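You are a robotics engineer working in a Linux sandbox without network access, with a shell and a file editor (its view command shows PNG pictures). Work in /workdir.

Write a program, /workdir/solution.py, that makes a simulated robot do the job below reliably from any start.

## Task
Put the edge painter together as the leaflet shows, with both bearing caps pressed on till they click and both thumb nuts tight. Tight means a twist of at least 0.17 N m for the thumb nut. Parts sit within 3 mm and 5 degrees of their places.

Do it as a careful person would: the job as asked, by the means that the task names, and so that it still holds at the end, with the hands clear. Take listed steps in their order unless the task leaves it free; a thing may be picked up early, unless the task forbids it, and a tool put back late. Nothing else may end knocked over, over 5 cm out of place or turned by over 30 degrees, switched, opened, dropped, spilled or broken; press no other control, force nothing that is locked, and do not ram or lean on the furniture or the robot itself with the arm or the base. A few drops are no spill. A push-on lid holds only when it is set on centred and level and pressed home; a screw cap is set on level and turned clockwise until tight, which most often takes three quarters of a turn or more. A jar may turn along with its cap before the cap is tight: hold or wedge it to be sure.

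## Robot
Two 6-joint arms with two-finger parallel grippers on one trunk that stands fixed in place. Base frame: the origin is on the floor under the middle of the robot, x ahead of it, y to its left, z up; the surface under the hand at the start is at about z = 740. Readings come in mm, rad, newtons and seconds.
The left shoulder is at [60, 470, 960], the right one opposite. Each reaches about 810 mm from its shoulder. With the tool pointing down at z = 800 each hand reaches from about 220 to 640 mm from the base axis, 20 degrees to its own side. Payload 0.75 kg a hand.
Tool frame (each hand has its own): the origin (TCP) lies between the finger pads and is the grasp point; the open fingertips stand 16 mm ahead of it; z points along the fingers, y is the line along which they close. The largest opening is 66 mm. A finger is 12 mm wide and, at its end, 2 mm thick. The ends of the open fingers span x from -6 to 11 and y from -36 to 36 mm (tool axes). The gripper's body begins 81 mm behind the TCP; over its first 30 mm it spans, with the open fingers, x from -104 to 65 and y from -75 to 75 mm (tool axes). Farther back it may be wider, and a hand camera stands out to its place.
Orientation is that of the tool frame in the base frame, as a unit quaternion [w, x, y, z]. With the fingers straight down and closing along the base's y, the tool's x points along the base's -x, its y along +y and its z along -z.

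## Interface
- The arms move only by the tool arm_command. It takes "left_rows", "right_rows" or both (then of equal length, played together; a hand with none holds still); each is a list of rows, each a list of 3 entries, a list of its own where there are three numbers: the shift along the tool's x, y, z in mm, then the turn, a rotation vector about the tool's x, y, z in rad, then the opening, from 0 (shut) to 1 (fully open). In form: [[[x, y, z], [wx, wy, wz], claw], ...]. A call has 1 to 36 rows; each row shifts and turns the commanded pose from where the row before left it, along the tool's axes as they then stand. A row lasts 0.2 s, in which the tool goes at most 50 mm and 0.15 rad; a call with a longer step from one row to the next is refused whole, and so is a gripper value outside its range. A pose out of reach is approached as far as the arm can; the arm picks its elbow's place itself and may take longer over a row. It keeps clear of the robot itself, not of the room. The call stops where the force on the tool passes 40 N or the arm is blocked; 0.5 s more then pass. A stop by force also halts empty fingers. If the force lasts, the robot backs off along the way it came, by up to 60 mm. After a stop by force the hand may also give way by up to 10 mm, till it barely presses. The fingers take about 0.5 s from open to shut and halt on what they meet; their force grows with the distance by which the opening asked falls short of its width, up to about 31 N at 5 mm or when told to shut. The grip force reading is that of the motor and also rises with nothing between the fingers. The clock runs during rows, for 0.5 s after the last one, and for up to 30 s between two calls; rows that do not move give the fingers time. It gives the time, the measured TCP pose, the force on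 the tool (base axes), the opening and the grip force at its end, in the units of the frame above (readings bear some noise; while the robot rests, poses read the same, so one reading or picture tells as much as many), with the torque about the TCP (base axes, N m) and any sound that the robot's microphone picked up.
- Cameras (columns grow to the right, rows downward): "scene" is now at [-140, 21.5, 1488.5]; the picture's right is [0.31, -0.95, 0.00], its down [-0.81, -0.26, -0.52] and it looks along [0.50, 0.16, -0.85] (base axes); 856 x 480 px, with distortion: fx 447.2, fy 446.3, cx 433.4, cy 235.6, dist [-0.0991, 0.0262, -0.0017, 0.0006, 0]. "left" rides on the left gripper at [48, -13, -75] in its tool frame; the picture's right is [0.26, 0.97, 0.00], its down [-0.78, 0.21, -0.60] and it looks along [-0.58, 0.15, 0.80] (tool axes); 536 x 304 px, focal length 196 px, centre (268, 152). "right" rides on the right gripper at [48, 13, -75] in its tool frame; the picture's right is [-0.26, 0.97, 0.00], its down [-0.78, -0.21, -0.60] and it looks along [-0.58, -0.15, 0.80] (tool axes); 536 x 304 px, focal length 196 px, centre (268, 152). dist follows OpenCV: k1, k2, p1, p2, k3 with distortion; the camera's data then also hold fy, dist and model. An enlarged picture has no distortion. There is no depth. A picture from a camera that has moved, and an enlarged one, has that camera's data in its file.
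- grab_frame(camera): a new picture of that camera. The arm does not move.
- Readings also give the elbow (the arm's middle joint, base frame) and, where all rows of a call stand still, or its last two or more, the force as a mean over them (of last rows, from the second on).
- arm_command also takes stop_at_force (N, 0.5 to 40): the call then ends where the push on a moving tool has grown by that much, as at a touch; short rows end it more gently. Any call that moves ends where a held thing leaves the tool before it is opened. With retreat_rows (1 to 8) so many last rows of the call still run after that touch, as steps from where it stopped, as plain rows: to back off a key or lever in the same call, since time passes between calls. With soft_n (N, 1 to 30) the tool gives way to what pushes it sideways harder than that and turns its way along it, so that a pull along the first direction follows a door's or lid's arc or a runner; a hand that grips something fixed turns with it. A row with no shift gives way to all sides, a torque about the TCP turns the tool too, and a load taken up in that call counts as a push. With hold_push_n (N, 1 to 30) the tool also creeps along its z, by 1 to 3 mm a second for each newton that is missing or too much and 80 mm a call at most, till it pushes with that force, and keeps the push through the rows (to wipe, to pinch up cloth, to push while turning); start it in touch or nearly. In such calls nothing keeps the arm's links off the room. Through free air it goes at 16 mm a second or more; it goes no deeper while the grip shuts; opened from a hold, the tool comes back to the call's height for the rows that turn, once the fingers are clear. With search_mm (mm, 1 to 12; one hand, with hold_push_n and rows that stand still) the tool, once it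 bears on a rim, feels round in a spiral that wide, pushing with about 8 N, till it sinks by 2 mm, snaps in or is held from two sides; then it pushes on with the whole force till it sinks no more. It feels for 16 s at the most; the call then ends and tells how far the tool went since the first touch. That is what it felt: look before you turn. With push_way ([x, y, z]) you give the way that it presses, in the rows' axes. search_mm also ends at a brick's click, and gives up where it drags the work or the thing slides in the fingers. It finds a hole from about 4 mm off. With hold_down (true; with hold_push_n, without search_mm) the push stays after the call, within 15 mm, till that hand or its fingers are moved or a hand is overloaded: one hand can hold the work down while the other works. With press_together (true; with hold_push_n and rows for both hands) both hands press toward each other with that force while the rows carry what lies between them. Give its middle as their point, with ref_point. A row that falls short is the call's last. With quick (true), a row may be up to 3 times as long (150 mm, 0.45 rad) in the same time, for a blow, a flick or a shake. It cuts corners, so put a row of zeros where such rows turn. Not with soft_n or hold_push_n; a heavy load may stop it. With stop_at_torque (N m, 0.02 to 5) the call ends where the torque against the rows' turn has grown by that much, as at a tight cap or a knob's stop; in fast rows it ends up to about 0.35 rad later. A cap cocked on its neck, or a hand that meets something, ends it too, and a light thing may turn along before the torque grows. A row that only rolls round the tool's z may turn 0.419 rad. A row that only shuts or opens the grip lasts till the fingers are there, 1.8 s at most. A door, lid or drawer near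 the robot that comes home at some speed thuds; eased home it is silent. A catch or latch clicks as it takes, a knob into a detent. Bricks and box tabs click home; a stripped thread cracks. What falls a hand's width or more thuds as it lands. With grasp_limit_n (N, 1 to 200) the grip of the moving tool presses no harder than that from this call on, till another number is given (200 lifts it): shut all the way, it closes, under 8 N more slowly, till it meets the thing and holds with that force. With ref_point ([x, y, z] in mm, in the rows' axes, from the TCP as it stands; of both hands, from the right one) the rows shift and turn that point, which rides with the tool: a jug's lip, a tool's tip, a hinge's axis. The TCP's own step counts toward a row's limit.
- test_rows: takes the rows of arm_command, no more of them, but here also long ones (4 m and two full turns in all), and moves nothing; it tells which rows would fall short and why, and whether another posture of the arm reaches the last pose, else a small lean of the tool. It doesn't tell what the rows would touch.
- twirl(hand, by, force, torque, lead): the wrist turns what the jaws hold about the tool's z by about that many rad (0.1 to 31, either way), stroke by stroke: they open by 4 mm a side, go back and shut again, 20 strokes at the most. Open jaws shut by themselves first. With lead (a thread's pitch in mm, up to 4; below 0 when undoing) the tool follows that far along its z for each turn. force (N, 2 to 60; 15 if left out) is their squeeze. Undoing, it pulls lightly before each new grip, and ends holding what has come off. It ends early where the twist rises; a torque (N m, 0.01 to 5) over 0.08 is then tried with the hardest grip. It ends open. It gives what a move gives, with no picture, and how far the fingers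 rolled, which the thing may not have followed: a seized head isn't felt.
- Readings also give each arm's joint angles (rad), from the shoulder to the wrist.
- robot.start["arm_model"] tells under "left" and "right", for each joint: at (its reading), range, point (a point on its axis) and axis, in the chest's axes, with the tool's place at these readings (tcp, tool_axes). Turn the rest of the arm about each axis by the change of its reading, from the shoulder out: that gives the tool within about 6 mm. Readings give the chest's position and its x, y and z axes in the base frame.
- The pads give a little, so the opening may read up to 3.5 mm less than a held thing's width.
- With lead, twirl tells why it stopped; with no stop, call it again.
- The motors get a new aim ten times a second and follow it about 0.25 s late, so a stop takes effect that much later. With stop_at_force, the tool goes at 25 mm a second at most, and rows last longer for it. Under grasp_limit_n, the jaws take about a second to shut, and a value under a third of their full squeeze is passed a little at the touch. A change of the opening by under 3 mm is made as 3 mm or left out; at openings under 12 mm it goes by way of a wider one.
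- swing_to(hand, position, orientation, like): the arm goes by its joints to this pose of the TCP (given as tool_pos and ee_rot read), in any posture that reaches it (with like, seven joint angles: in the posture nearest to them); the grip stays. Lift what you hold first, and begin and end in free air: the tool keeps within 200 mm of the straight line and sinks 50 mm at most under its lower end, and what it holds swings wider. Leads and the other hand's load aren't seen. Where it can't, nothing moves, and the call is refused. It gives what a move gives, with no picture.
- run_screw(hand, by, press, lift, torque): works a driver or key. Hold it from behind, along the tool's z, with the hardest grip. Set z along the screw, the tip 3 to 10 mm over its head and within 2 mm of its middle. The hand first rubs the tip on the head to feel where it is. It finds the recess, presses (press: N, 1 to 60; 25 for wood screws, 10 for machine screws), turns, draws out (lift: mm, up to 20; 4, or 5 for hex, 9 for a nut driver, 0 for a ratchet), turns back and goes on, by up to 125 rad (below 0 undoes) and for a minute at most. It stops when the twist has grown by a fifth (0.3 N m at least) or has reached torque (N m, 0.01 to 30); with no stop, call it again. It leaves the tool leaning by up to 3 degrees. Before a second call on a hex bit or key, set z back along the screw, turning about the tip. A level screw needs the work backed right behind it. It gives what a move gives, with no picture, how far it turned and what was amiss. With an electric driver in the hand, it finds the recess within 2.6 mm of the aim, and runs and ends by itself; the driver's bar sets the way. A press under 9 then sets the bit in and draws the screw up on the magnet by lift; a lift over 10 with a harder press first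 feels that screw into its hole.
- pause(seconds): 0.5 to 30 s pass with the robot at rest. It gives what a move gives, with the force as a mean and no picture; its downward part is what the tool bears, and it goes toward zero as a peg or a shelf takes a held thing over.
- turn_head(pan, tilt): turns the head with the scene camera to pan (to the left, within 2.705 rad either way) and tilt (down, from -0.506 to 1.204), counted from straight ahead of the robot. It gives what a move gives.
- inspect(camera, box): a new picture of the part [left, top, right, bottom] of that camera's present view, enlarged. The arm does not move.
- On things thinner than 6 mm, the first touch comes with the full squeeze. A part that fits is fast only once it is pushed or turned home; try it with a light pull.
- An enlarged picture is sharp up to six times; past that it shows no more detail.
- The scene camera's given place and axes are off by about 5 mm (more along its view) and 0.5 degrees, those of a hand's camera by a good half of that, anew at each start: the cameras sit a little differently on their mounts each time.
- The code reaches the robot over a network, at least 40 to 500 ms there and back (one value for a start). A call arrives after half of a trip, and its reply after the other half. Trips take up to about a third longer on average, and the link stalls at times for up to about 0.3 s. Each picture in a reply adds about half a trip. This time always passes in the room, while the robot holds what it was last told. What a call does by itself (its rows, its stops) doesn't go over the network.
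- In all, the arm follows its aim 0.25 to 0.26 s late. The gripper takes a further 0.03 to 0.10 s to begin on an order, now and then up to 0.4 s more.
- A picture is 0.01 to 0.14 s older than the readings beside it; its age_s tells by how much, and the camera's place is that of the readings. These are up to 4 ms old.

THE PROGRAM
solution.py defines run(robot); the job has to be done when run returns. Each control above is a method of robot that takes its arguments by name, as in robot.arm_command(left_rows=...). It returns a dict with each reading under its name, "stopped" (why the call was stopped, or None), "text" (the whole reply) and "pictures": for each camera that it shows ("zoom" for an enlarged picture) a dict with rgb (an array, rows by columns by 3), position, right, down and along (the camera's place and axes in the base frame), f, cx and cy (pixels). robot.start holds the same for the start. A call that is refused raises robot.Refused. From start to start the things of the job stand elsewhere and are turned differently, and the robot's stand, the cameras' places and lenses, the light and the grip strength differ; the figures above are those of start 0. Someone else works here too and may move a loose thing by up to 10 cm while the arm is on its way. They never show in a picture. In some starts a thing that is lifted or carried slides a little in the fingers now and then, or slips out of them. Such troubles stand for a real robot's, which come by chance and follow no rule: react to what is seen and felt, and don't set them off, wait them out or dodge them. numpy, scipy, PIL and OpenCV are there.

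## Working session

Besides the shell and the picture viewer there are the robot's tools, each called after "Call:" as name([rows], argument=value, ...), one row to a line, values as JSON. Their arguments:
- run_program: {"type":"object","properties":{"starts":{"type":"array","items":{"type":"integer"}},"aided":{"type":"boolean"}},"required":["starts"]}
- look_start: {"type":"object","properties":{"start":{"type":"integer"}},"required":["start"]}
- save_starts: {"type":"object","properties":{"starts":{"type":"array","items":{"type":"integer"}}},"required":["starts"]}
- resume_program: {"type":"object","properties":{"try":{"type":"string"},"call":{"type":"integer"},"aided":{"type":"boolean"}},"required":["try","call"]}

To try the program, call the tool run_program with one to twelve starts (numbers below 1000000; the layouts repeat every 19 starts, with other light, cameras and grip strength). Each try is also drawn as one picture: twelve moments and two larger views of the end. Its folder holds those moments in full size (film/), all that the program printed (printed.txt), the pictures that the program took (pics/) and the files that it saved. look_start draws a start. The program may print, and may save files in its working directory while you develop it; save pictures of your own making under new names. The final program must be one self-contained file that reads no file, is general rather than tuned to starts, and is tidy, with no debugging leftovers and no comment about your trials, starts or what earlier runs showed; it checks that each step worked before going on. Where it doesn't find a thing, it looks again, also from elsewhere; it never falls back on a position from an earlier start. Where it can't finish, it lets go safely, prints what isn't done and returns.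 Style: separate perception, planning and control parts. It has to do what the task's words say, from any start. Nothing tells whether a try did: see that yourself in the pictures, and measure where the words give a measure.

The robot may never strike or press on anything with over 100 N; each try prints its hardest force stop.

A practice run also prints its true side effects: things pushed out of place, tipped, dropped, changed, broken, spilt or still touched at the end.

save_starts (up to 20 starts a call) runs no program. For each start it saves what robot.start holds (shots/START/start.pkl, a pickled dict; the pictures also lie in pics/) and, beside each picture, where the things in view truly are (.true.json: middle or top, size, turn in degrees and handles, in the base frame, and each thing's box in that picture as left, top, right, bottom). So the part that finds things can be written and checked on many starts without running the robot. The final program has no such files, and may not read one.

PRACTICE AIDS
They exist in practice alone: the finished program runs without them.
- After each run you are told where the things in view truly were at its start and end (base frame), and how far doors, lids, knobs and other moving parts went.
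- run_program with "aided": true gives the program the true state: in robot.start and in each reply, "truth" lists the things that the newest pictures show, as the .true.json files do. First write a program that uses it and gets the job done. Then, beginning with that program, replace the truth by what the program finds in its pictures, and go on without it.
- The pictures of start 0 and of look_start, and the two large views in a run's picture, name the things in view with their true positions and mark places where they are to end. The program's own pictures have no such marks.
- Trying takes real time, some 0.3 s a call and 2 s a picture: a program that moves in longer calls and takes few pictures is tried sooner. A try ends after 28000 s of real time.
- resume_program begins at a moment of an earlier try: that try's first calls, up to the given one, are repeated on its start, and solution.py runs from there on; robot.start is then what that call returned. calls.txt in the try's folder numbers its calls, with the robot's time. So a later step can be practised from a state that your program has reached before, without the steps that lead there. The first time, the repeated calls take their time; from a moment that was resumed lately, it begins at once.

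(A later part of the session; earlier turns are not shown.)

```bash
cd /workdir && cat src/g_find.py src/h_sight.py
```

```text
class Finder:
    """Searches one picture for loose things: first for their colours, then for their edges."""
    STEP, SURE = 2.0, 0.6
    AREA = grid((-230, -380), (230, 350), STEP)

    def __init__(self, picture, camera, mat, hiders):
        self.picture, self.camera, self.mat = picture, camera, mat
        self.hiders = [Body(b.shape, b.pose, shown=False) for b in hiders]
        self.view = inv(camera.pose @ picture.drift)
        bare = apply(mat, grid((-180, -220), (160, 220), 10).reshape(-1, 3))
        bare = bare[self._in_view(bare)]
        grey = np.median(self._at(picture.rgb, bare) if len(bare) > 20 else picture.rgb.reshape(-1, 3), 0)
        red, green, blue = np.moveaxis(np.log((cv2.GaussianBlur(picture.rgb, (0, 0), 0.8) + 6) / (grey + 6)), -1, 0)
        self.colours = np.dstack([(red + green + blue) / 3, red - green, green - blue])

    def _at(self, image, points):
        pixels = self.picture.project(apply(self.view, points))
        return self.picture.sample(image, pixels if points.ndim > 2 else pixels[None]).reshape(points.shape[:-1] + image.shape[2:])

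    def _in_view(self, points):
        seen = apply(self.view, points)
        visible = (seen[:, 2] > 25) & self.picture.contains(self.picture.project(seen))
        for body in self.hiders + [self.camera] * (self.camera.shape is not None):
            keep = np.flatnonzero(visible)
            visible[keep] = ~body.shape.hides(apply(inv(body.pose), points[keep]), inv(self.view @ body.pose)[:3, 3])
        return visible

    def _likeness(self, kind):
        return np.exp(-0.7 * (((self.colours - kind.colour[0]) / kind.colour[1]) ** 4).sum(2)).astype(np.float32)

    def seeds(self, kind, count):
        """The points of the table at which the kind's footprint best covers its colour."""
        height = min(apply(kind.rests[0], kind.shape.skin)[:, 2].mean(), 12)
        points = apply(self.mat, self.AREA + height * EZ)
        plan = self._at(self._likeness(kind), points)
        coloured = plan > 0.2
        coloured[coloured] = self._in_view(points[coloured])
        plan, heat = plan * coloured, np.zeros_like(plan)
        half = self.STEP * int(kind.radius / self.STEP + 8)
        cells = grid((-half, -half), (half, half), self.STEP)
        for yaw in kind.headings(kind.rests[0])[::2]:
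            back = inv(turn(EZ, yaw) @ kind.rests[0])
            inside = kind.shape.hides(apply(back, cells.reshape(-1, 3)), apply(back, 1e5 * EZ)).reshape(cells.shape[:2]).astype(np.float32)
            rim = cv2.dilate(inside, np.ones((11, 11))) - cv2.dilate(inside, np.ones((5, 5)))
            heat = np.maximum(heat, cv2.filter2D(plan, -1, inside / inside.sum() - rim / rim.sum()))
        heat[(self.AREA[..., 0] > 190) | (self.AREA[..., 1] > 304) | (self.AREA[..., 1] < -350)] = 0
        seeds, least = [], max(0.12, 0.25 * heat.max())
        while len(seeds) < count and heat.max() > least:
            row, column = np.unravel_index(heat.argmax(), heat.shape)
            seeds.append(points[row, column] - height * EZ)
            cv2.circle(heat, (int(column), int(row)), int(kind.radius / self.STEP) + 1, 0.0, -1)
        return seeds

    def _guesses(self, kind, rest, seed):
        """The two poses near the seed in which the edges of a thing in this rest agree best with the picture."""
        span = 6 + 0.25 * kind.radius
        steps = np.linspace(-span, span, 2 * int(span / 2.2) + 1)
        shifts = np.array([shift(x, y) for x in steps for y in steps])
        reach = int(np.clip(2.2 * self.picture.f / apply(self.view, seed)[2], 2, 10))
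        stride = 1 + len(kind.shape.samples) // 250
        middle = (apply(rest, kind.shape.skin).max(0) + apply(rest, kind.shape.skin).min(0)) * (0.5, 0.5, 0)
        options = []
        for yaw in kind.headings(rest):
            place = pose(seed, rot(EZ * yaw)) @ pose(-middle) @ rest
            trace = Traces(self.picture, self.camera, [Body(kind.shape, place)] + self.hiders, 0, stride)
            if len(trace.body) > 10:
                scores = self.picture.agreement(self.view @ shifts @ place, trace.points, trace.direction, trace.weight, reach)
                options.append((scores.max(), shifts[scores.argmax()] @ place))
        return [place for _, place in sorted(options, key=lambda option: -option[0])[:2]]

    def _overlap(self, body, likeness):
        """How well the body's silhouette and the patch of its colour cover each other, from 0 to 1."""
        eye, skin = inv(self.view)[:3, 3], apply(body.pose, body.shape.skin)
        shadow = eye + (skin - eye) * (eye[2] - self.mat[2, 3]) / np.maximum(eye[2] - skin[:, 2:], 20)
        low, high = shadow.min(0)[:2] - 5, shadow.max(0)[:2] + 5
        points = grid(low, high, (high - low).max() / 45).reshape(-1, 3) + self.mat[2, 3] * EZ
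        points = points[self._in_view(points)]
        if len(points) < 50:
            return 0.0
        covered, colour = body.shape.hides(apply(inv(body.pose), points), apply(inv(body.pose), eye)), self._at(likeness, points)
        return (covered * colour).sum() / (np.maximum(covered, colour).sum() + 1e-6)

    def fits(self, kind, seed):
        """Bodies fitted near the seed in each of the kind's rests, with scores for their edges."""
        for rank, rest in enumerate(kind.rests):
            for guess in self._guesses(kind, rest, seed):
                body = Body(kind.shape, guess, spread((4, 4, 0.1), (0.1, 0.1, 8)))
                fit([self.picture], self.camera, [body] + self.hiders, (3.0, 1.8, 1.1))
                if all(body.shape.clearance(other.shape, inv(body.pose) @ other.pose) > -2 for other in self.hiders):
                    yield body, body.support * body.count / (body.count + 4) - 0.04 * (rank > 0)

    def take(self, kind, shunned=()):
        """Finds one thing of the kind, away from the shunned points, and gives its pose. From then on it hides others."""
        likeness, best, best_score = self._likeness(kind), None, self.SURE
        for seed in self.seeds(kind, 5):
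            if all(norm(seed[:2] - point[:2]) > 15 for point in shunned):
                for body, score in self.fits(kind, seed):
                    score += 0.5 * (self._overlap(body, likeness) - 0.6)
                    note("   guess", kind.name, 0, apply(inv(self.mat), body.pose[:3, 3]), body.support, body.count, score)
                    if score > best_score:
                        best, best_score = body, score
            if best_score > 0.8:
                break
        if best:
            self.hiders.append(Body(best.shape, best.pose, shown=False))
            return best.pose


def find_mat(picture):
    """The pose of this workplace's mat in a picture of the scene camera, roughly."""
    places = np.array([pose((x, y, World.TABLE), rot(EZ * yaw * DEG))
                       for x in range(320, 600, 6) for y in range(-220, 260, 6) for yaw in range(-8, 9, 2)])
    samples = MAT_OUTLINE.samples[::3]
    return places[picture.agreement(inv(picture.camera) @ places, samples[:, :3], samples[:, 3:6], samples[:, 13], 3).argmax()]


def zoom_box(picture, points, most):
    """A box of the picture's own proportions round points that are given in the camera's axes."""
    pixels = picture.project(points).clip(0, picture.size)
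    low, high = pixels.min(0), pixels.max(0)
    size = picture.size * np.clip(((high - low) / picture.size).max(), 1 / most, 0.6)
    corner = ((low + high - size) / 2).clip(0, picture.size - size)
    return [int(v) for v in (*corner, *(corner + size))]


class Sight:
    """Takes pictures and keeps the world up to date. Each look through a hand's camera also corrects that arm's calibration."""
    FOUND, GOOD = 0.45, 0.6

    def __init__(self, robot, world):
        self.robot, self.world = robot, world
        self.scene_camera = None
        self.pictures, self.camera, self.bodies = None, None, None

    def _whole(self, camera):
        return Picture(self.robot.grab_frame(camera=camera)["pictures"][camera])

    def _enlarged(self, camera, whole, points):
        zoom = Picture(self.robot.inspect(camera=camera, box=zoom_box(whole, points, 4))["pictures"]["zoom"])
        zoom.drift = inv(whole.camera) @ zoom.camera
        return zoom

    def _find_mat(self, whole, plate):
        """Finds the mat, and with it the scene camera's true pose."""
        camera = Body(None, whole.camera, spread((5, 5, 7), 0.5, whole.camera))
        loose = spread((12, 12, 0.1), (0.05, 0.05, 1.5))
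        outline = Body(MAT_OUTLINE, find_mat(whole), loose)
        fit([whole], camera, [outline, plate], (4.0, 2.5, 1.5))
        zoom = self._enlarged("scene", whole, apply(inv(camera.pose) @ outline.pose, corners((-200, -370, 0), (200, 330, 30))))
        mat = Body(MAT, outline.pose, loose)
        fit([whole, zoom], camera, [mat, plate], (3.0, 1.8, 1.1))
        note("mat", mat.pose[:2, 3], mat.support)
        if mat.support < self.FOUND:
            raise Trouble("the mat is not to be seen")
        self.world.mat, self.scene_camera = mat.pose, camera.pose
        return zoom

    def survey(self):
        """Looks over the workplace with the scene camera: checks the things that are known, and seeks the lost ones."""
        world, whole, plate = self.world, self._whole("scene"), Body(PLATE, np.eye(4), shown=False)
        if world.mat is None:
            zoom = self._find_mat(whole, plate)
        else:
            zoom = self._enlarged("scene", whole, apply(inv(self.scene_camera) @ world.mat, corners((-200, -370, 0), (200, 330, 30))))
        standing = world.standing()
        camera = Body(None, self.scene_camera, spread(1, 0.1))
        bodies = [Body(shape, thing.pose, thing.covariance + spread((1, 1, 0), (0, 0, 1))) for thing, shape in standing]
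        fit([zoom], camera, [Body(MAT, world.mat), plate] + bodies, (3.0, 1.8, 1.1))
        for (thing, _), body in zip(standing, bodies):
            if body.count >= 25 and body.support < 0.5:
                note("survey misses", thing.kind.name, body.support, body.count)
                thing.pose = None
        self._seek(zoom, Body(None, camera.pose), [plate], True)

    def _seek(self, picture, camera, hiders, wary):
        """Seeks the lost things in a picture; if wary, not where a closer look has found nothing."""
        world = self.world
        lost = [thing for thing in world.things if thing.pose is None and thing.seat is None]
        if not lost:
            return
        finder = Finder(picture, camera, world.mat, hiders + [Body(shape, thing.pose) for thing, shape in world.standing()])
        for thing in lost:
            kind = thing.kind
            if thing is world.frame:
                kind = Kind(kind.name, world.assembly(), kind.colour, kind.rests, twins=kind.twins[:1 + (world.wiper.seat is None)])
            if thing is world.cradle and world.roller in lost:
                place = finder.take(FULL_CRADLE)
                if place is not None:
                    thing.put(place, 2, 3)
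                    world.roller.put(place @ IN_CRADLE, 2, 3)
            if thing.pose is None:
                place = finder.take(kind, thing.empty_places if wary else ())
                if place is not None:
                    thing.put(place, 2, 4)
            if thing.pose is not None:
                thing.examined = kind is not CAP and thing.pose[2, 2] > 0.9
            note("found", kind.name, thing.pose is not None and thing.pose[:3, 3], thing.pose is not None and thing.pose[2, :3])

    def seek_nearby(self):
        """Seeks the lost things in the last look."""
        self._seek(self.pictures[0], Body(self.camera.shape, self.camera.pose), [], False)

    def _shoot(self, arm, focus):
        """A whole picture and an enlarged one of the focus, points in the tool's axes."""
        whole = self._whole(arm.hand)
        arm.note_camera(whole.camera)
        return [whole, self._enlarged(arm.hand, whole, apply(inv(arm.mount), focus))]

    def find_mount(self, arm):
        """Refines the camera's place on the hand from the edges of the fingers."""
        pictures = self._shoot(arm, corners((-5, -arm.gap / 2 - 6, -5), (12, arm.gap / 2 + 6, 20)))
        camera, fingers = Body(None, arm.mount, arm.mount_covariance), Body(Shape(1.5), np.eye(4))
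        fingers.shape.samples = Gripper.shape(arm.gap).samples
        wide_fit(pictures, camera, [fingers], camera, 1000)
        note("mount", arm.hand, fingers.support, offset(camera.pose, arm.given_mount))
        if fingers.support > self.FOUND:
            arm.mount, arm.mount_covariance = camera.pose, camera.covariance

    @staticmethod
    def _hand(arm, loaded):
        hand = Shape(1).join(Gripper.shape(arm.gap), inv(arm.mount), False)
        return hand.join(arm.load.kind.shape, inv(arm.mount) @ arm.hold, False) if loaded else hand

    def look(self, arm, focus):
        """Looks at the focus, points in the room, and tells each standing thing whether it was seen."""
        pictures = self._shoot(arm, apply(inv(arm.tool()), focus))
        standing, hand = self.world.standing(), self._hand(arm, arm.load is not None)
        for doubt in (0, 1, 4):
            arm.calibration.doubt(doubt)
            camera = Body(hand, *arm.calibration.camera(arm.q, arm.mount))
            bodies = [Body(MAT, self.world.mat)] + [Body(shape, thing.pose, thing.covariance) for thing, shape in standing]
            if doubt or np.trace(camera.covariance[:3, :3]) > 3.0 ** 2:
                wide_fit(pictures, camera, bodies, camera)
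            else:
                fit(pictures[:1], camera, bodies, (4.0, 2.5, 1.6))
                fit(pictures, camera, bodies, (3.0, 1.8, 1.1))
            quality = max(camera.support, bodies[0].support * (bodies[0].count > 120))
            if quality > self.GOOD:
                break
        self.pictures, self.camera, self.bodies = pictures, camera, {thing: body for (thing, _), body in zip(standing, bodies[1:])}
        if quality < self.FOUND or camera.count < 60:
            raise Trouble("the %s camera's view makes no sense" % arm.hand)
        arm.calibration.learn(arm.q, arm.mount, camera)
        for thing, body in self.bodies.items():
            self._adopt(thing, body)

    def _adopt(self, thing, body):
        thing.seen = body.count >= 20 and body.support > self.FOUND
        if thing.seen:
            thing.pose, thing.covariance = body.pose, body.covariance + spread((0.2, 0.2, 0.03), (0.03, 0.03, 0.15))

    def _others(self, thing):
        return [Body(body.shape, body.pose, shown=False) for other, body in self.bodies.items() if other is not thing]

    def _measure(self, thing, body, camera, wide):
        bodies, place = [body] + self._others(thing), body.pose
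        fit(self.pictures[::-1], camera, bodies, (3.0, 1.8, 1.1))
        if body.support < 0.7:
            second = Body(body.shape, place, wide)
            wide_fit(self.pictures[::-1], camera, [second] + bodies[1:], second, 4000)
            return second if second.support > body.support + 0.04 else body
        return body

    def look_at(self, arm, thing):
        """Looks at a standing thing, also if it has shifted a little. If it is not there, it is lost."""
        self.look(arm, thing.kind.box(thing.pose, 8))
        self.confirm(thing)

    def confirm(self, thing):
        """Makes sure that the last look showed a standing thing."""
        body = self.bodies[thing]
        if body.support < self.GOOD:
            body = Body(body.shape, body.prior, np.linalg.inv(body.information))
            body = self._measure(thing, body, Body(self.camera.shape, self.camera.pose), spread((7, 7, 0.1), (0.1, 0.1, 10)))
            self.bodies[thing] = body
            self._adopt(thing, body)
            note("sought", thing.kind.name, offset(body.pose, body.prior), body.support, body.count)
        if body.support < 0.5 or not thing.seen:
            thing.empty_places.append(thing.pose[:3, 3])
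            thing.pose = None
            raise Trouble("the %s is not where it was" % thing.kind.name)

    def watch_load(self, arm):
        """Looks at the thing in the hand and at what is round it, and measures how it is held."""
        thing = arm.load
        self.look(arm, thing.kind.box(arm.tool() @ arm.hold, 12))
        tool = self.camera.pose @ inv(arm.mount)
        body = Body(thing.kind.shape, tool @ arm.hold, spread((1.0, 0.5, 1.0), (1.2, 2.5, 1.2), tool))
        body = self._measure(thing, body, Body(self._hand(arm, False), self.camera.pose), spread((4, 1, 4), (4, 12, 4), tool))
        note("hold", thing.kind.name, offset(inv(tool) @ body.pose, arm.hold), body.support, body.count)
        if body.support < self.FOUND:
            raise Trouble("it is not to be seen how the %s is held" % thing.kind.name)
        arm.hold = inv(tool) @ body.pose

    def seat_error(self, arm, thing):
        """Looks at a thing that should be on its seat. Gives its measured pose on the frame, or None if it isn't seen."""
        frame = self.world.frame
        self.look(arm, thing.kind.box(frame.pose @ thing.seat, 10))
        self.confirm(frame)
        self.bodies[frame].shape = self.world.assembly(thing)
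        body = Body(thing.kind.shape, frame.pose @ thing.seat, spread(1.5, 2.5))
        body = self._measure(thing, body, Body(self.camera.shape, self.camera.pose), spread(5, 10))
        note("seated", thing.kind.name, offset(inv(frame.pose) @ body.pose, thing.seat), body.support, body.count)
        return inv(frame.pose) @ body.pose if body.support > 0.55 and body.count >= 20 else None

    def rest_of(self, arm, thing):
        """Looks closely at a thing to tell on which side it lies."""
        self.look(arm, thing.kind.box(thing.pose, 14))
        finder = Finder(self.pictures[1], Body(self.camera.shape, self.camera.pose), self.world.mat, self._others(thing))
        body, score = max(finder.fits(thing.kind, np.r_[thing.pose[:2, 3], World.TABLE]), key=lambda pair: pair[1], default=(None, 0))
        note("rest", thing.kind.name, score, body and body.pose[2, :3])
        if score > 0.55:
            self._adopt(thing, body)
            self.bodies[thing] = body
        self.confirm(thing)

    def shows_holes(self, place):
        """Whether the last look shows the holes of a cap at this pose; None if that face is not well in view."""
        zoom = self.pictures[1]
        view = inv(self.camera.pose @ zoom.drift) @ place
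        if -unit(inv(view)[:3, 3])[2] < 0.35:
            return None
        patch = grid((-1.2, -1.2), (1.2, 1.2), 0.4).reshape(-1, 3)
        light = [zoom.sample(zoom.rgb, zoom.project(apply(view, patch + (x, 0, -6)))[None]).mean() + 3 for x in (-9, 9, -3, 3)]
        note("holes", np.array(light), -unit(inv(view)[:3, 3])[2])
        return max(light[:2]) < 0.85 * min(light[2:])
```

```bash
cd /workdir && cat src/j_plan.py src/k_arm.py src/l_job.py
```

```text
# ======================================================================== planning

class Move:
    """One transfer of a thing: which arm takes it with which grip, and the pose where it is put."""

    def __init__(self, arm, grip, width, goal, final):
        self.arm, self.grip, self.width, self.goal, self.final = arm, grip, width, goal, final
        self.wide = min(width + 12, Gripper.WIDEST)
        self.narrow = min(width + 5, Gripper.WIDEST)


def strain(q):
    """How badly postures suit fine work: a stretched elbow, a straight wrist, joints near their ends."""
    return (((1.2 - q[..., 2]) / 0.3).clip(0) ** 2 + ((0.7 - q[..., 4]) / 0.3).clip(0) ** 2 + ((q[..., 4] - 1.9) / 0.2).clip(0) ** 2
            + ((np.abs(q[..., 3]) - 0.7) / 0.5).clip(0) ** 2 + ((np.abs(q[..., 5]) - 2.5) / 0.4).clip(0) ** 2)


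class Planner:
    """Finds the cheapest chain of transfers that brings a thing to one of its goals, by way of free spots on the mat."""
    TRANSFER, STEEPEST = 6.0, 53 * DEG
    PROBES = np.vstack([corners((-104, -75, -120), (65, 75, -81)), corners((-24, -50, -53), (25, 50, -37))])

    def __init__(self, world, arms):
        self.world, self.arms = world, arms

    def _costs(self, kind, places):
        """The cost of holding the thing at each place with each arm and grip; infinite where that can't be."""
        tools = np.asarray(places)[:, None] @ kind.grips
        lean = np.arccos((-tools[..., 2, 2]).clip(-1, 1))
        possible = (lean < self.STEEPEST) & (np.abs(tools[..., 2, 1]) < 0.2)
        possible[possible] = self.world.room(apply(tools[possible], self.PROBES)).min(1) > 4
        costs = np.full((len(places), len(self.arms), len(kind.grips)), np.inf)
        for k, arm in enumerate(self.arms):
            q = arm.calibration.rough_joints(tools[possible])
            raised = arm.calibration.rough_joints(shift(z=60) @ tools[possible])
            good = arm.linkage.allows(q, 0.04) & arm.linkage.allows(raised)
            costs[:, k][possible] = np.where(good, strain(q) + (lean[possible] / (22 * DEG)) ** 2, np.inf)
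        return costs + kind.dislikes

    def _has_room(self, kind, place, grip, gap, standing, least):
        """Whether the open hand can come to the thing and leave it."""
        hand = Gripper.shape(gap)
        for back in (0, 20, 45):
            tool = place @ grip @ shift(z=-back)
            if (self.world.room(apply(tool, hand.skin)).min() < 0.8 or self.world.clearance(hand, tool, standing) < least
                    or hand.clearance(kind.shape, inv(tool) @ place) < 0.5):
                return False
        return True

    def free_spots(self, thing, radius):
        """Points on the own mat that keep the radius from all other things."""
        spots = apply(self.world.mat, [(x, y, 0) for x in range(-175, 130, 35) for y in range(-210, 211, 35)])
        spots = spots[spots[:, 0] > 235 + thing.kind.radius / 2]
        for other, shape in self.world.standing(thing):
            outline = apply(other.pose, shape.skin[::3])[:, :2]
            spots = spots[np.linalg.norm(spots[:, None, :2] - outline, axis=2).min(1) > radius]
        return spots

    def _stages(self, thing):
        """Poses in which the thing may be put down on its way."""
        spots = self.free_spots(thing, thing.kind.radius + 35)
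        if len(spots) < 5:
            spots = self.free_spots(thing, thing.kind.radius + 10)
        return [pose(spot, rot(EZ * yaw)) @ rest for spot in spots[::1 + len(spots) // 40] for rest in thing.kind.stages
                for yaw in np.arange(8) * np.pi / 4]

    def next_move(self, thing, goals, prices, exact=1.0):
        """The first transfer toward the goals, each of which has its price. exact weighs the posture at the goal."""
        kind, standing = thing.kind, self.world.standing(thing)
        stages = self._stages(thing)
        places = [thing.pose] + list(goals) + stages
        costs = self._costs(kind, places)
        last = slice(1, 1 + len(goals))
        costs[last] = costs[last] * exact + (kind.misfits if exact > 1 else 0)
        checked = set()
        for _ in range(400):
            worth, steps = np.r_[np.inf, prices, np.full(len(stages), np.inf)], []
            for _ in range(3):
                onward = costs + worth[:, None, None]
                steps.append(onward.argmin(0))
                held = onward.min(0) + self.TRANSFER
                worth[last.stop:] = (costs[last.stop:] + held).min((1, 2))
            if not np.isfinite((costs[0] + held).min()):
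                return None
            node, chain = 0, []
            onward = costs + worth[:, None, None]
            held, target = onward.min(0), onward.argmin(0)
            while not 0 < node < last.stop and len(chain) < 8:
                arm, grip = np.unravel_index((costs[node] + held).argmin(), held.shape)
                chain += [(node, arm, grip), (target[arm, grip], arm, grip)]
                node = target[arm, grip]
            for index, (node, arm, grip) in enumerate(chain):
                move = Move(self.arms[arm], kind.grips[grip], kind.widths[grip], places[node], 0 < node < last.stop)
                if (node, grip, index % 2) in checked:
                    continue
                if not self._has_room(kind, places[node], move.grip, move.narrow if index % 2 else move.wide, standing, 0.5 if move.final else 2.0):
                    costs[node, :, grip] = np.inf
                    break
                checked.add((node, grip, index % 2))
            else:
                node, arm, grip = chain[1]
                return Move(self.arms[arm], kind.grips[grip], kind.widths[grip], places[node], 0 < node < last.stop)
        return None

    def sites(self):
        """Poses for the frame with room round it, and the price of building there."""
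        world = self.world
        sites = [world.frame.pose] + [pose(spot, rot(EZ * yaw)) for spot in self.free_spots(world.frame, 55) for yaw in np.arange(12) * np.pi / 6]
        sites = np.array(sites)
        prices = np.zeros(len(sites))
        for thing, shape in world.standing(world.frame):
            outline = apply(np.linalg.inv(sites) @ thing.pose, shape.skin[::3])
            gap = np.linalg.norm((np.abs(outline[..., :2]) - (80, 42)).clip(0), axis=2).min(1)
            prices += np.where(gap < 10, np.inf, ((45 - gap) / 10).clip(0) ** 2)
        prices[0] = min(prices[0], 100)
        prices[1:] += np.where(world.room(apply(sites[1:], corners((-95, -55, 30), (95, 55, 30)))).min(1) < 20, np.inf, 0)
        for thing in world.things:
            if thing.kind in SEATS:
                seats = sites[:, None] @ np.array(SEATS[thing.kind])
                options = []
                for arm in self.arms:
                    far = norm((thing.pose[:3, 3] - arm.linkage.shoulder)[:2]) > 590
                    q = arm.calibration.rough_joints(seats @ pose(8 * EZ, OVERTURNED[:3, :3]))
                    q[..., 5] = 0
                    options.append(np.where(arm.linkage.allows(q, 0.1), 2 * strain(q), np.inf) + far * (30 if thing.kind is ROLLER else self.TRANSFER))
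                prices += np.min(options, 0).mean(1)
        best = np.argsort(prices)[:150]
        best = best[np.isfinite(prices[best])]
        return sites[best], prices[best]

    def open_seats(self, kind):
        """The poses on the frame that a thing of this kind may still take."""
        taken = [thing.seat[:3, 3] for thing in self.world.things if thing.kind is kind and thing.seat is not None]
        spins = [np.eye(4)] if kind.axle is None else [turn(kind.axle, k * np.pi / 24) for k in range(-6, 7)]
        return np.array([seat @ twin @ spin for seat in SEATS[kind] if all(norm(seat[:3, 3] - other) > 5 for other in taken)
                         for twin in kind.twins for spin in spins])

    def view(self, arm, height):
        """A pose with a good view of the mat, where the arm's calibration is least sure of itself."""
        random, options = np.random.default_rng(1), []
        while len(options) < 25:
            lean = random.normal(0, 18 * DEG if height < 200 else 4 * DEG, 3) * (1, 1, 0)
            place = apply(self.world.mat, (random.uniform(-150, 100), random.uniform(-220, 220), height))
            tool = pose(place, rot(lean) @ rot(EZ * random.uniform(0, 2 * np.pi)) @ OVERTURNED[:3, :3])
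            q, camera = arm.calibration.joints(tool), inv(self.world.mat) @ tool @ arm.mount
            spot = camera[:3, 3] - camera[:3, 2] * camera[2, 3] / camera[2, 2]
            if (arm.linkage.allows(q, 0.15) and strain(q) < 1 and camera[2, 2] < -0.7 and -110 < spot[0] < 50 and abs(spot[1]) < 180
                    and self.world.room(apply(tool, Gripper.shape(Gripper.WIDEST).skin)).min() > 50):
                options.append((np.trace(arm.calibration.camera(q, arm.mount)[1][:3, :3]), tool))
        return max(options, key=lambda option: option[0])[1]


# ======================================================================== control

class Trouble(Exception):
    """A step did not work."""


class Arm:
    """One arm. Poses that it is given or tells are true ones, as far as its calibration knows.

    Each joint trails its command by a play that depends on the way it last moved. The arm learns these lags, and
    commands a joint that is to stay put to the middle of its play.
    """
    STIFFNESS = np.array([250.0, 165.0, 320.0, 150.0, 150.0, 50.0])
    SCATTER = np.array([0.8, 0.0, 3.0, 2.5, 2.8, 3.0]) * 1e-3

    def __init__(self, robot, world, hand):
        self.robot, self.world, self.hand = robot, world, hand
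        self.linkage = Linkage(hand)
        self.calibration = Calibration(self.linkage)
        self.q, self.aim, self.claw = None, None, 1.0
        self.held, self.hold = None, None
        self.lags = np.zeros((2, 6))
        self._note(robot.start)
        self.given_mount = inv(self.linkage.tool(self.q)) @ Picture(robot.start["pictures"][hand]).camera
        self.mount, self.mount_covariance = self.given_mount, spread(3.5, 0.3)

    def _note(self, reply):
        w, *xyz = reply[self.hand + "_ee_rot"]
        self._note_tool(pose(reply[self.hand + "_tool_pos"], Rotation.from_quat([*xyz, w]).as_matrix()))
        self.gap, self.reply = float(reply[self.hand + "_finger_gap"]), reply

    def _note_tool(self, tool):
        q = self.linkage.joints(tool)
        if self.q is not None:
            self.calibration.fade(norm(q - self.q))
        self.q = q

    def note_camera(self, camera):
        self._note_tool(camera @ inv(self.given_mount))

    def tool(self):
        return self.calibration.tool(self.q)

    def joints(self, tool):
        q = self.calibration.joints(tool)
        if not self.linkage.allows(q, -0.04):
            raise Trouble("the arm can't reach a pose")
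        return q

    def _command(self, q, way):
        """The command that brings each joint to q if it moves forward (way 1), backward (-1) or not at all (0)."""
        load = self.linkage.loads(q)[1]
        lags = self.lags + 1e-3 * np.array([[-3.3, 1.3 * load - 4, -3.3, -2.8, -6, -5], [2.9, 4 * load + 13, 15, 4, 4, 3]])
        return q - (lags[0] * (1 + way) + lags[1] * (1 - way)) / 2

    def _learn(self, wanted, way):
        miss = (self.q - wanted).clip(-0.008, 0.008) * (0.4, 0.6, 0.4, 0.25, 0.25, 0.25)
        self.lags = (self.lags + miss * np.array([way > 0.9, way < -0.9])).clip(-0.015, 0.015)

    def jump(self, q, way=np.zeros(6)):
        """Goes by the joints. This also makes the command known again after the robot has changed it."""
        command = self._command(q, way)
        aim = self.linkage.tool(command)
        x, y, z, w = Rotation.from_matrix(aim[:3, :3]).as_quat().tolist()
        self._note(self.robot.swing_to(hand=self.hand, position=aim[:3, 3].tolist(), orientation=[w, x, y, z],
                                       like=np.insert(command, 2, 0).tolist()))
        self.aim = aim

    def _send(self, commands, pace, rest=1, **options):
        """Plays rows that lead through the joint commands, with at most pace mm a row."""
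        rows = []
        for command in commands:
            start, step = self.aim, offset(self.linkage.tool(command), self.aim)
            count = int(max(norm(step[:3]) / pace, norm(step[3:]) / 0.14)) + 1
            for k in range(count):
                following = nudged(start, step * (k + 1) / count)
                row = inv(self.aim) @ following
                rows.append([row[:3, 3].tolist(), rotvec(row).tolist(), self.claw])
                self.aim = following
        rows += [[[0, 0, 0], [0, 0, 0], self.claw]] * rest
        for first in range(0, len(rows), 36):
            self._note(self.robot.arm_command(**{self.hand + "_rows": rows[first:first + 36]}, **options))
            reason = self.reply["stopped"]
            if reason:
                self.jump(self.q)
                raise Trouble("the arm " + reason)

    def _follow(self, path, pace, free=True):
        """Goes through joint readings."""
        steps = np.diff([self.q, *path], axis=0)
        ways = np.tanh(steps * len(path) / 0.003)
        commands = [self._command(q, way) for q, way in zip(path, ways)]
        if norm(offset(self.linkage.tool(self._command(self.q, ways[0])), self.aim)[:3]) > pace:
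            self._send([self._command(self.q, 0.8 * ways[0])], 40, 0)
        self._send(commands, pace)
        if free:
            self._learn(path[-1], ways[-1])

    def _line(self, tool):
        start = self.tool()
        step = offset(tool, start)
        count = int(max(norm(step[:3]) / 15, norm(step[3:]) / 0.1)) + 1
        return [self.joints(nudged(start, step * (k + 1) / count)) for k in range(count)]

    def slide(self, tool, pace=18.0, free=True):
        """Goes straight to a pose."""
        self._follow(self._line(tool), pace, free)

    def _lowest(self, tool):
        points = Gripper.shape(Gripper.WIDEST).skin
        if self.held:
            points = np.vstack([points, apply(self.hold, self.held.kind.shape.skin)])
        return apply(tool, points)[:, 2].min()

    def _raised(self, q, level):
        """The posture lifted till hand and load are above the level, and drawn in as far as that needs."""
        tool = self.calibration.tool(q)
        lift = max(level - self._lowest(tool), 0)
        inward = unit((self.linkage.shoulder - tool[:3, 3]) * (1, 1, 0))
        for pull in range(0, 100, 5):
            raised = self.calibration.joints(pose(lift * EZ + pull * inward) @ tool)
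            if self.linkage.allows(raised, -0.04) and lift > 0:
                return raised
        return q

    def travel(self, tool):
        """Goes over all things to a pose."""
        level = self.world.TABLE + 85
        goal = self.joints(tool)
        first, last = self._raised(self.q, level), self._raised(goal, level)
        count = int(np.abs(last - first).max() / 0.12) + 1
        path = [self._raised(first + (last - first) * k / count, level) for k in range(count + 1)]
        path = [q for q in path if min(norm(q - self.q), norm(q - goal)) > 0.01]
        self._follow(path + [goal], 35.0 if self.held else 48.0)

    def _lowered(self, q, height):
        """The posture in which the shoulder alone has brought the tool to a height."""
        q = q.copy()
        for _ in range(2):
            q[1] += (height - self.calibration.tool(q)[2, 3]) / self.linkage.jacobian(q)[2, 1]
        return q

    def poise(self, tool, above, pace=12.0):
        """Goes to where the shoulder alone still has to lower the tool by some mm to reach the pose."""
        self.slide(self.calibration.tool(self._lowered(self.joints(tool), tool[2, 3] + above)), pace)

    def line_up(self, tool, size, tolerance):
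        """Trims the other joints till lowering the shoulder would meet the pose; size is that of the thing in hand."""
        weights = np.diag([1, 1, 1, 12 + 0.2 * size, 12 + 0.2 * size, size])
        for attempt in range(13):
            landing = self._lowered(self.q, tool[2, 3])
            error = weights @ offset(tool @ shift(z=12), self.calibration.tool(landing) @ shift(z=12))
            if norm(error) < tolerance * (1 + 0.08 * attempt) or attempt == 12:
                return norm(error)
            jacobian = weights @ self.linkage.jacobian(landing)
            reach = np.linalg.norm(jacobian - np.outer(jacobian[:, 1], jacobian[2] / jacobian[2, 1]), axis=0)
            options = []
            for used in list(itertools.product((0, 1), (1,), (0, 1), (0, 1), (0, 1), (0, 1)))[1:]:
                step = np.linalg.lstsq(jacobian * used, error, rcond=None)[0]
                options.append((norm(jacobian @ step - error) ** 2 + 0.4 * norm(self.SCATTER * reach * used) ** 2, step * used))
            step = min(options, key=lambda option: option[0])[1] * (1, 0, 1, 1, 1, 1)
            wanted, way = self.q + 0.85 * step, np.sign(step)
            self._send([self._command(wanted, way + (0, 0.25 * (-1) ** attempt, 0, 0, 0, 0))], 40, 0)
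            self._learn(wanted, way)

    def lower(self, height, pace=5.0):
        """Lowers the tool with the shoulder alone."""
        way = np.array([0, 1.0, 0, 0, 0, 0])
        self._send([self._command(self.q, 0.8 * way)], 40, 0)
        self._send([self._command(self._lowered(self.q, height), way)], pace)

    def press(self, force, pace=5.0):
        """Bears down from a touch with about this force."""
        torques = self.linkage.jacobian(self.q)[2] * -1e-3 * force
        self._send([self._command(self.q, np.zeros(6)) + torques / self.STIFFNESS], pace, 3)

    def relax(self):
        self._send([self._command(self.q, np.zeros(6))], 20, 0)

    def open_to(self, gap):
        self.claw = float(np.clip(gap / Gripper.WIDEST, 0, 1))
        self._send([], 1, 2)


# ======================================================================== the job

ENTRY = {TROUGH: 33.5, WIPER: 10.0, ROLLER: 10.0, CAP: 6.5, DECK: 15.0, NUT: 12.0}


def around(thing_pose, kind, margin=8.0):
    return apply(thing_pose, corners(kind.shape.skin.min(0) - margin, kind.shape.skin.max(0) + margin))


class Job:
    def __init__(self, robot):
        self.robot, self.world = robot, World()
        self.arms = [Arm(robot, self.world, hand) for hand in ("left", "right")]
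        self.sight, self.planner = Sight(robot, self.world), Planner(self.world, self.arms)
        self.busy = None

    def park(self, arm):
        home = pose(arm.linkage.shoulder + (270, 0, 90), rot(EY * np.pi))
        if arm.aim is None:
            arm.jump(arm.joints(home))
        else:
            arm.travel(home)

    def use(self, arm):
        if self.busy not in (None, arm):
            self.park(self.busy)
        self.busy = arm

    def calibrate(self, arm):
        self.use(arm)
        for count in range(4):
            arm.travel(self.planner.view(arm, 210 if count == 0 else 130))
            if count < 2:
                for gap in (30, 66):
                    arm.open_to(gap)
                    self.sight.find_mount(arm)
            self.sight.look(arm, apply(arm.tool() @ arm.mount, corners((-60, -40, 200), (60, 40, 200))))

    def check_hold(self, arm, covariance):
        thing = arm.held
        tool = self.sight.last[1].pose @ inv(arm.mount)
        body = self.sight.measure(arm, thing.kind.shape, tool @ arm.hold, spread(*covariance, tool), in_hand=True)
        note("hold", thing.kind.name, offset(inv(tool) @ body.pose, arm.hold), body.support, body.count)
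        if body.support > Sight.FOUND:
            arm.hold = inv(tool) @ body.pose

    def pick(self, thing, move):
        arm = move.arm
        self.use(arm)
        arm.claw = move.wide / Gripper.WIDEST
        arm.travel(thing.pose @ move.grip @ shift(z=-50))
        self.sight.look(arm, around(thing.pose, thing.kind))
        if not thing.seen:
            raise Trouble("the %s is not where it was" % thing.kind.name)
        arm.poise(thing.pose @ move.grip, 4.0)
        self.sight.look(arm, around(thing.pose, thing.kind))
        target = thing.pose @ move.grip
        arm.line_up(target, 10, 0.9)
        for _ in range(3):
            above = arm.tool()[2, 3] - target[2, 3]
            if above > 0.7:
                arm.lower(target[2, 3] + 0.15 * above)
        note("at grip", offset(arm.tool(), target))
        arm.open_to(0)
        note("shut", arm.gap, arm.reply[arm.hand + "_finger_force"])
        if not -4.5 < arm.gap - move.width < 2:
            arm.open_to(move.wide)
            arm.slide(arm.tool() @ shift(z=-50))
            raise Trouble("the fingers missed the " + thing.kind.name)
        arm.held, thing.holder, arm.hold = thing, arm, inv(arm.tool()) @ thing.pose
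        self.sight.look(arm, around(thing.pose, thing.kind))
        self.check_hold(arm, ((0.6, 1.5, 0.5), (1.5, 1.5, 1.5)))
        arm.slide(shift(z=35) @ arm.tool(), free=False)

    def put(self, move, seat=None):
        arm, thing = move.arm, move.arm.held
        entry = 0.0 if seat is None else ENTRY[thing.kind]

        def tool(height):
            return shift(z=height) @ (move.goal if seat is None else self.world.frame.pose @ seat) @ inv(arm.hold)

        def look():
            self.sight.look(arm, around(arm.tool() @ arm.hold, thing.kind, 12))
            self.check_hold(arm, ((1.0, 0.4, 1.0), (1.0, 2.5, 1.0)))

        arm.travel(tool(entry + 22))
        look()
        if seat is None:
            arm.poise(tool(0), 4.0)
            arm.line_up(tool(0), 10, 1.5)
            arm.lower(tool(-1.5)[2, 3])
        else:
            arm.poise(tool(entry - 1), 5.0)
            look()
            note("lined up", arm.line_up(tool(entry - 1), thing.kind.radius, 0.45))
            arm.lower(tool(entry - 3)[2, 3])
            note("entered", offset(arm.tool(), tool(entry - 3)))
            arm.slide(tool(5.0 if thing.kind is NUT else -1.5), 5.0, False)
            note("down", offset(arm.tool(), tool(0)))
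            arm.press(18 if thing.kind is CAP else 4)
            note("pressed", offset(arm.tool(), tool(0)), arm.reply[arm.hand + "_contact_force"])
            arm.relax()
            if thing.kind is NUT:
                look()
                self.screw(arm, seat)
        note("release", offset(arm.tool(), tool(0)))
        placed = arm.tool() @ arm.hold
        arm.open_to(move.narrow)
        arm.held, thing.holder = None, None
        arm.slide(arm.tool() @ shift(z=-35))
        if seat is None:
            thing.put(move.goal, spread((2, 2, 0.1), (0.1, 0.1, 2)))
            self.sight.look(arm, around(thing.pose, thing.kind))
            note("put down", offset(thing.pose, move.goal), thing.seen)
        else:
            thing.seat = seat
            self.world.frame.covariance = Thing.FLAT
            self.sight.look(arm, around(placed, thing.kind))
            goal = self.world.frame.pose @ seat
            body = self.sight.measure(arm, thing.kind.shape, goal, spread(2, 3))
            note("seated", offset(inv(self.world.frame.pose) @ body.pose, seat), body.support, body.count)
            thing.holder, thing.seat = None, seat

    def move_frame(self):
        frame = self.world.frame
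        while True:
            move = self.planner.next_move(frame, *self.planner.sites())
            self.pick(frame, move)
            self.put(move)
            if move.final:
                return

    def install(self, thing):
        frame, kind = self.world.frame, thing.kind
        for _ in range(5):
            seats = self.planner.open_seats(kind)
            move = self.planner.next_move(thing, frame.pose @ seats, np.zeros(len(seats)), 3.0)
            if move is None:
                raise Trouble("there is no way to move the " + kind.name)
            seat = inv(frame.pose) @ move.goal if move.final else None
            self.pick(thing, move)
            self.put(move, seat)
            if move.final:
                return
```

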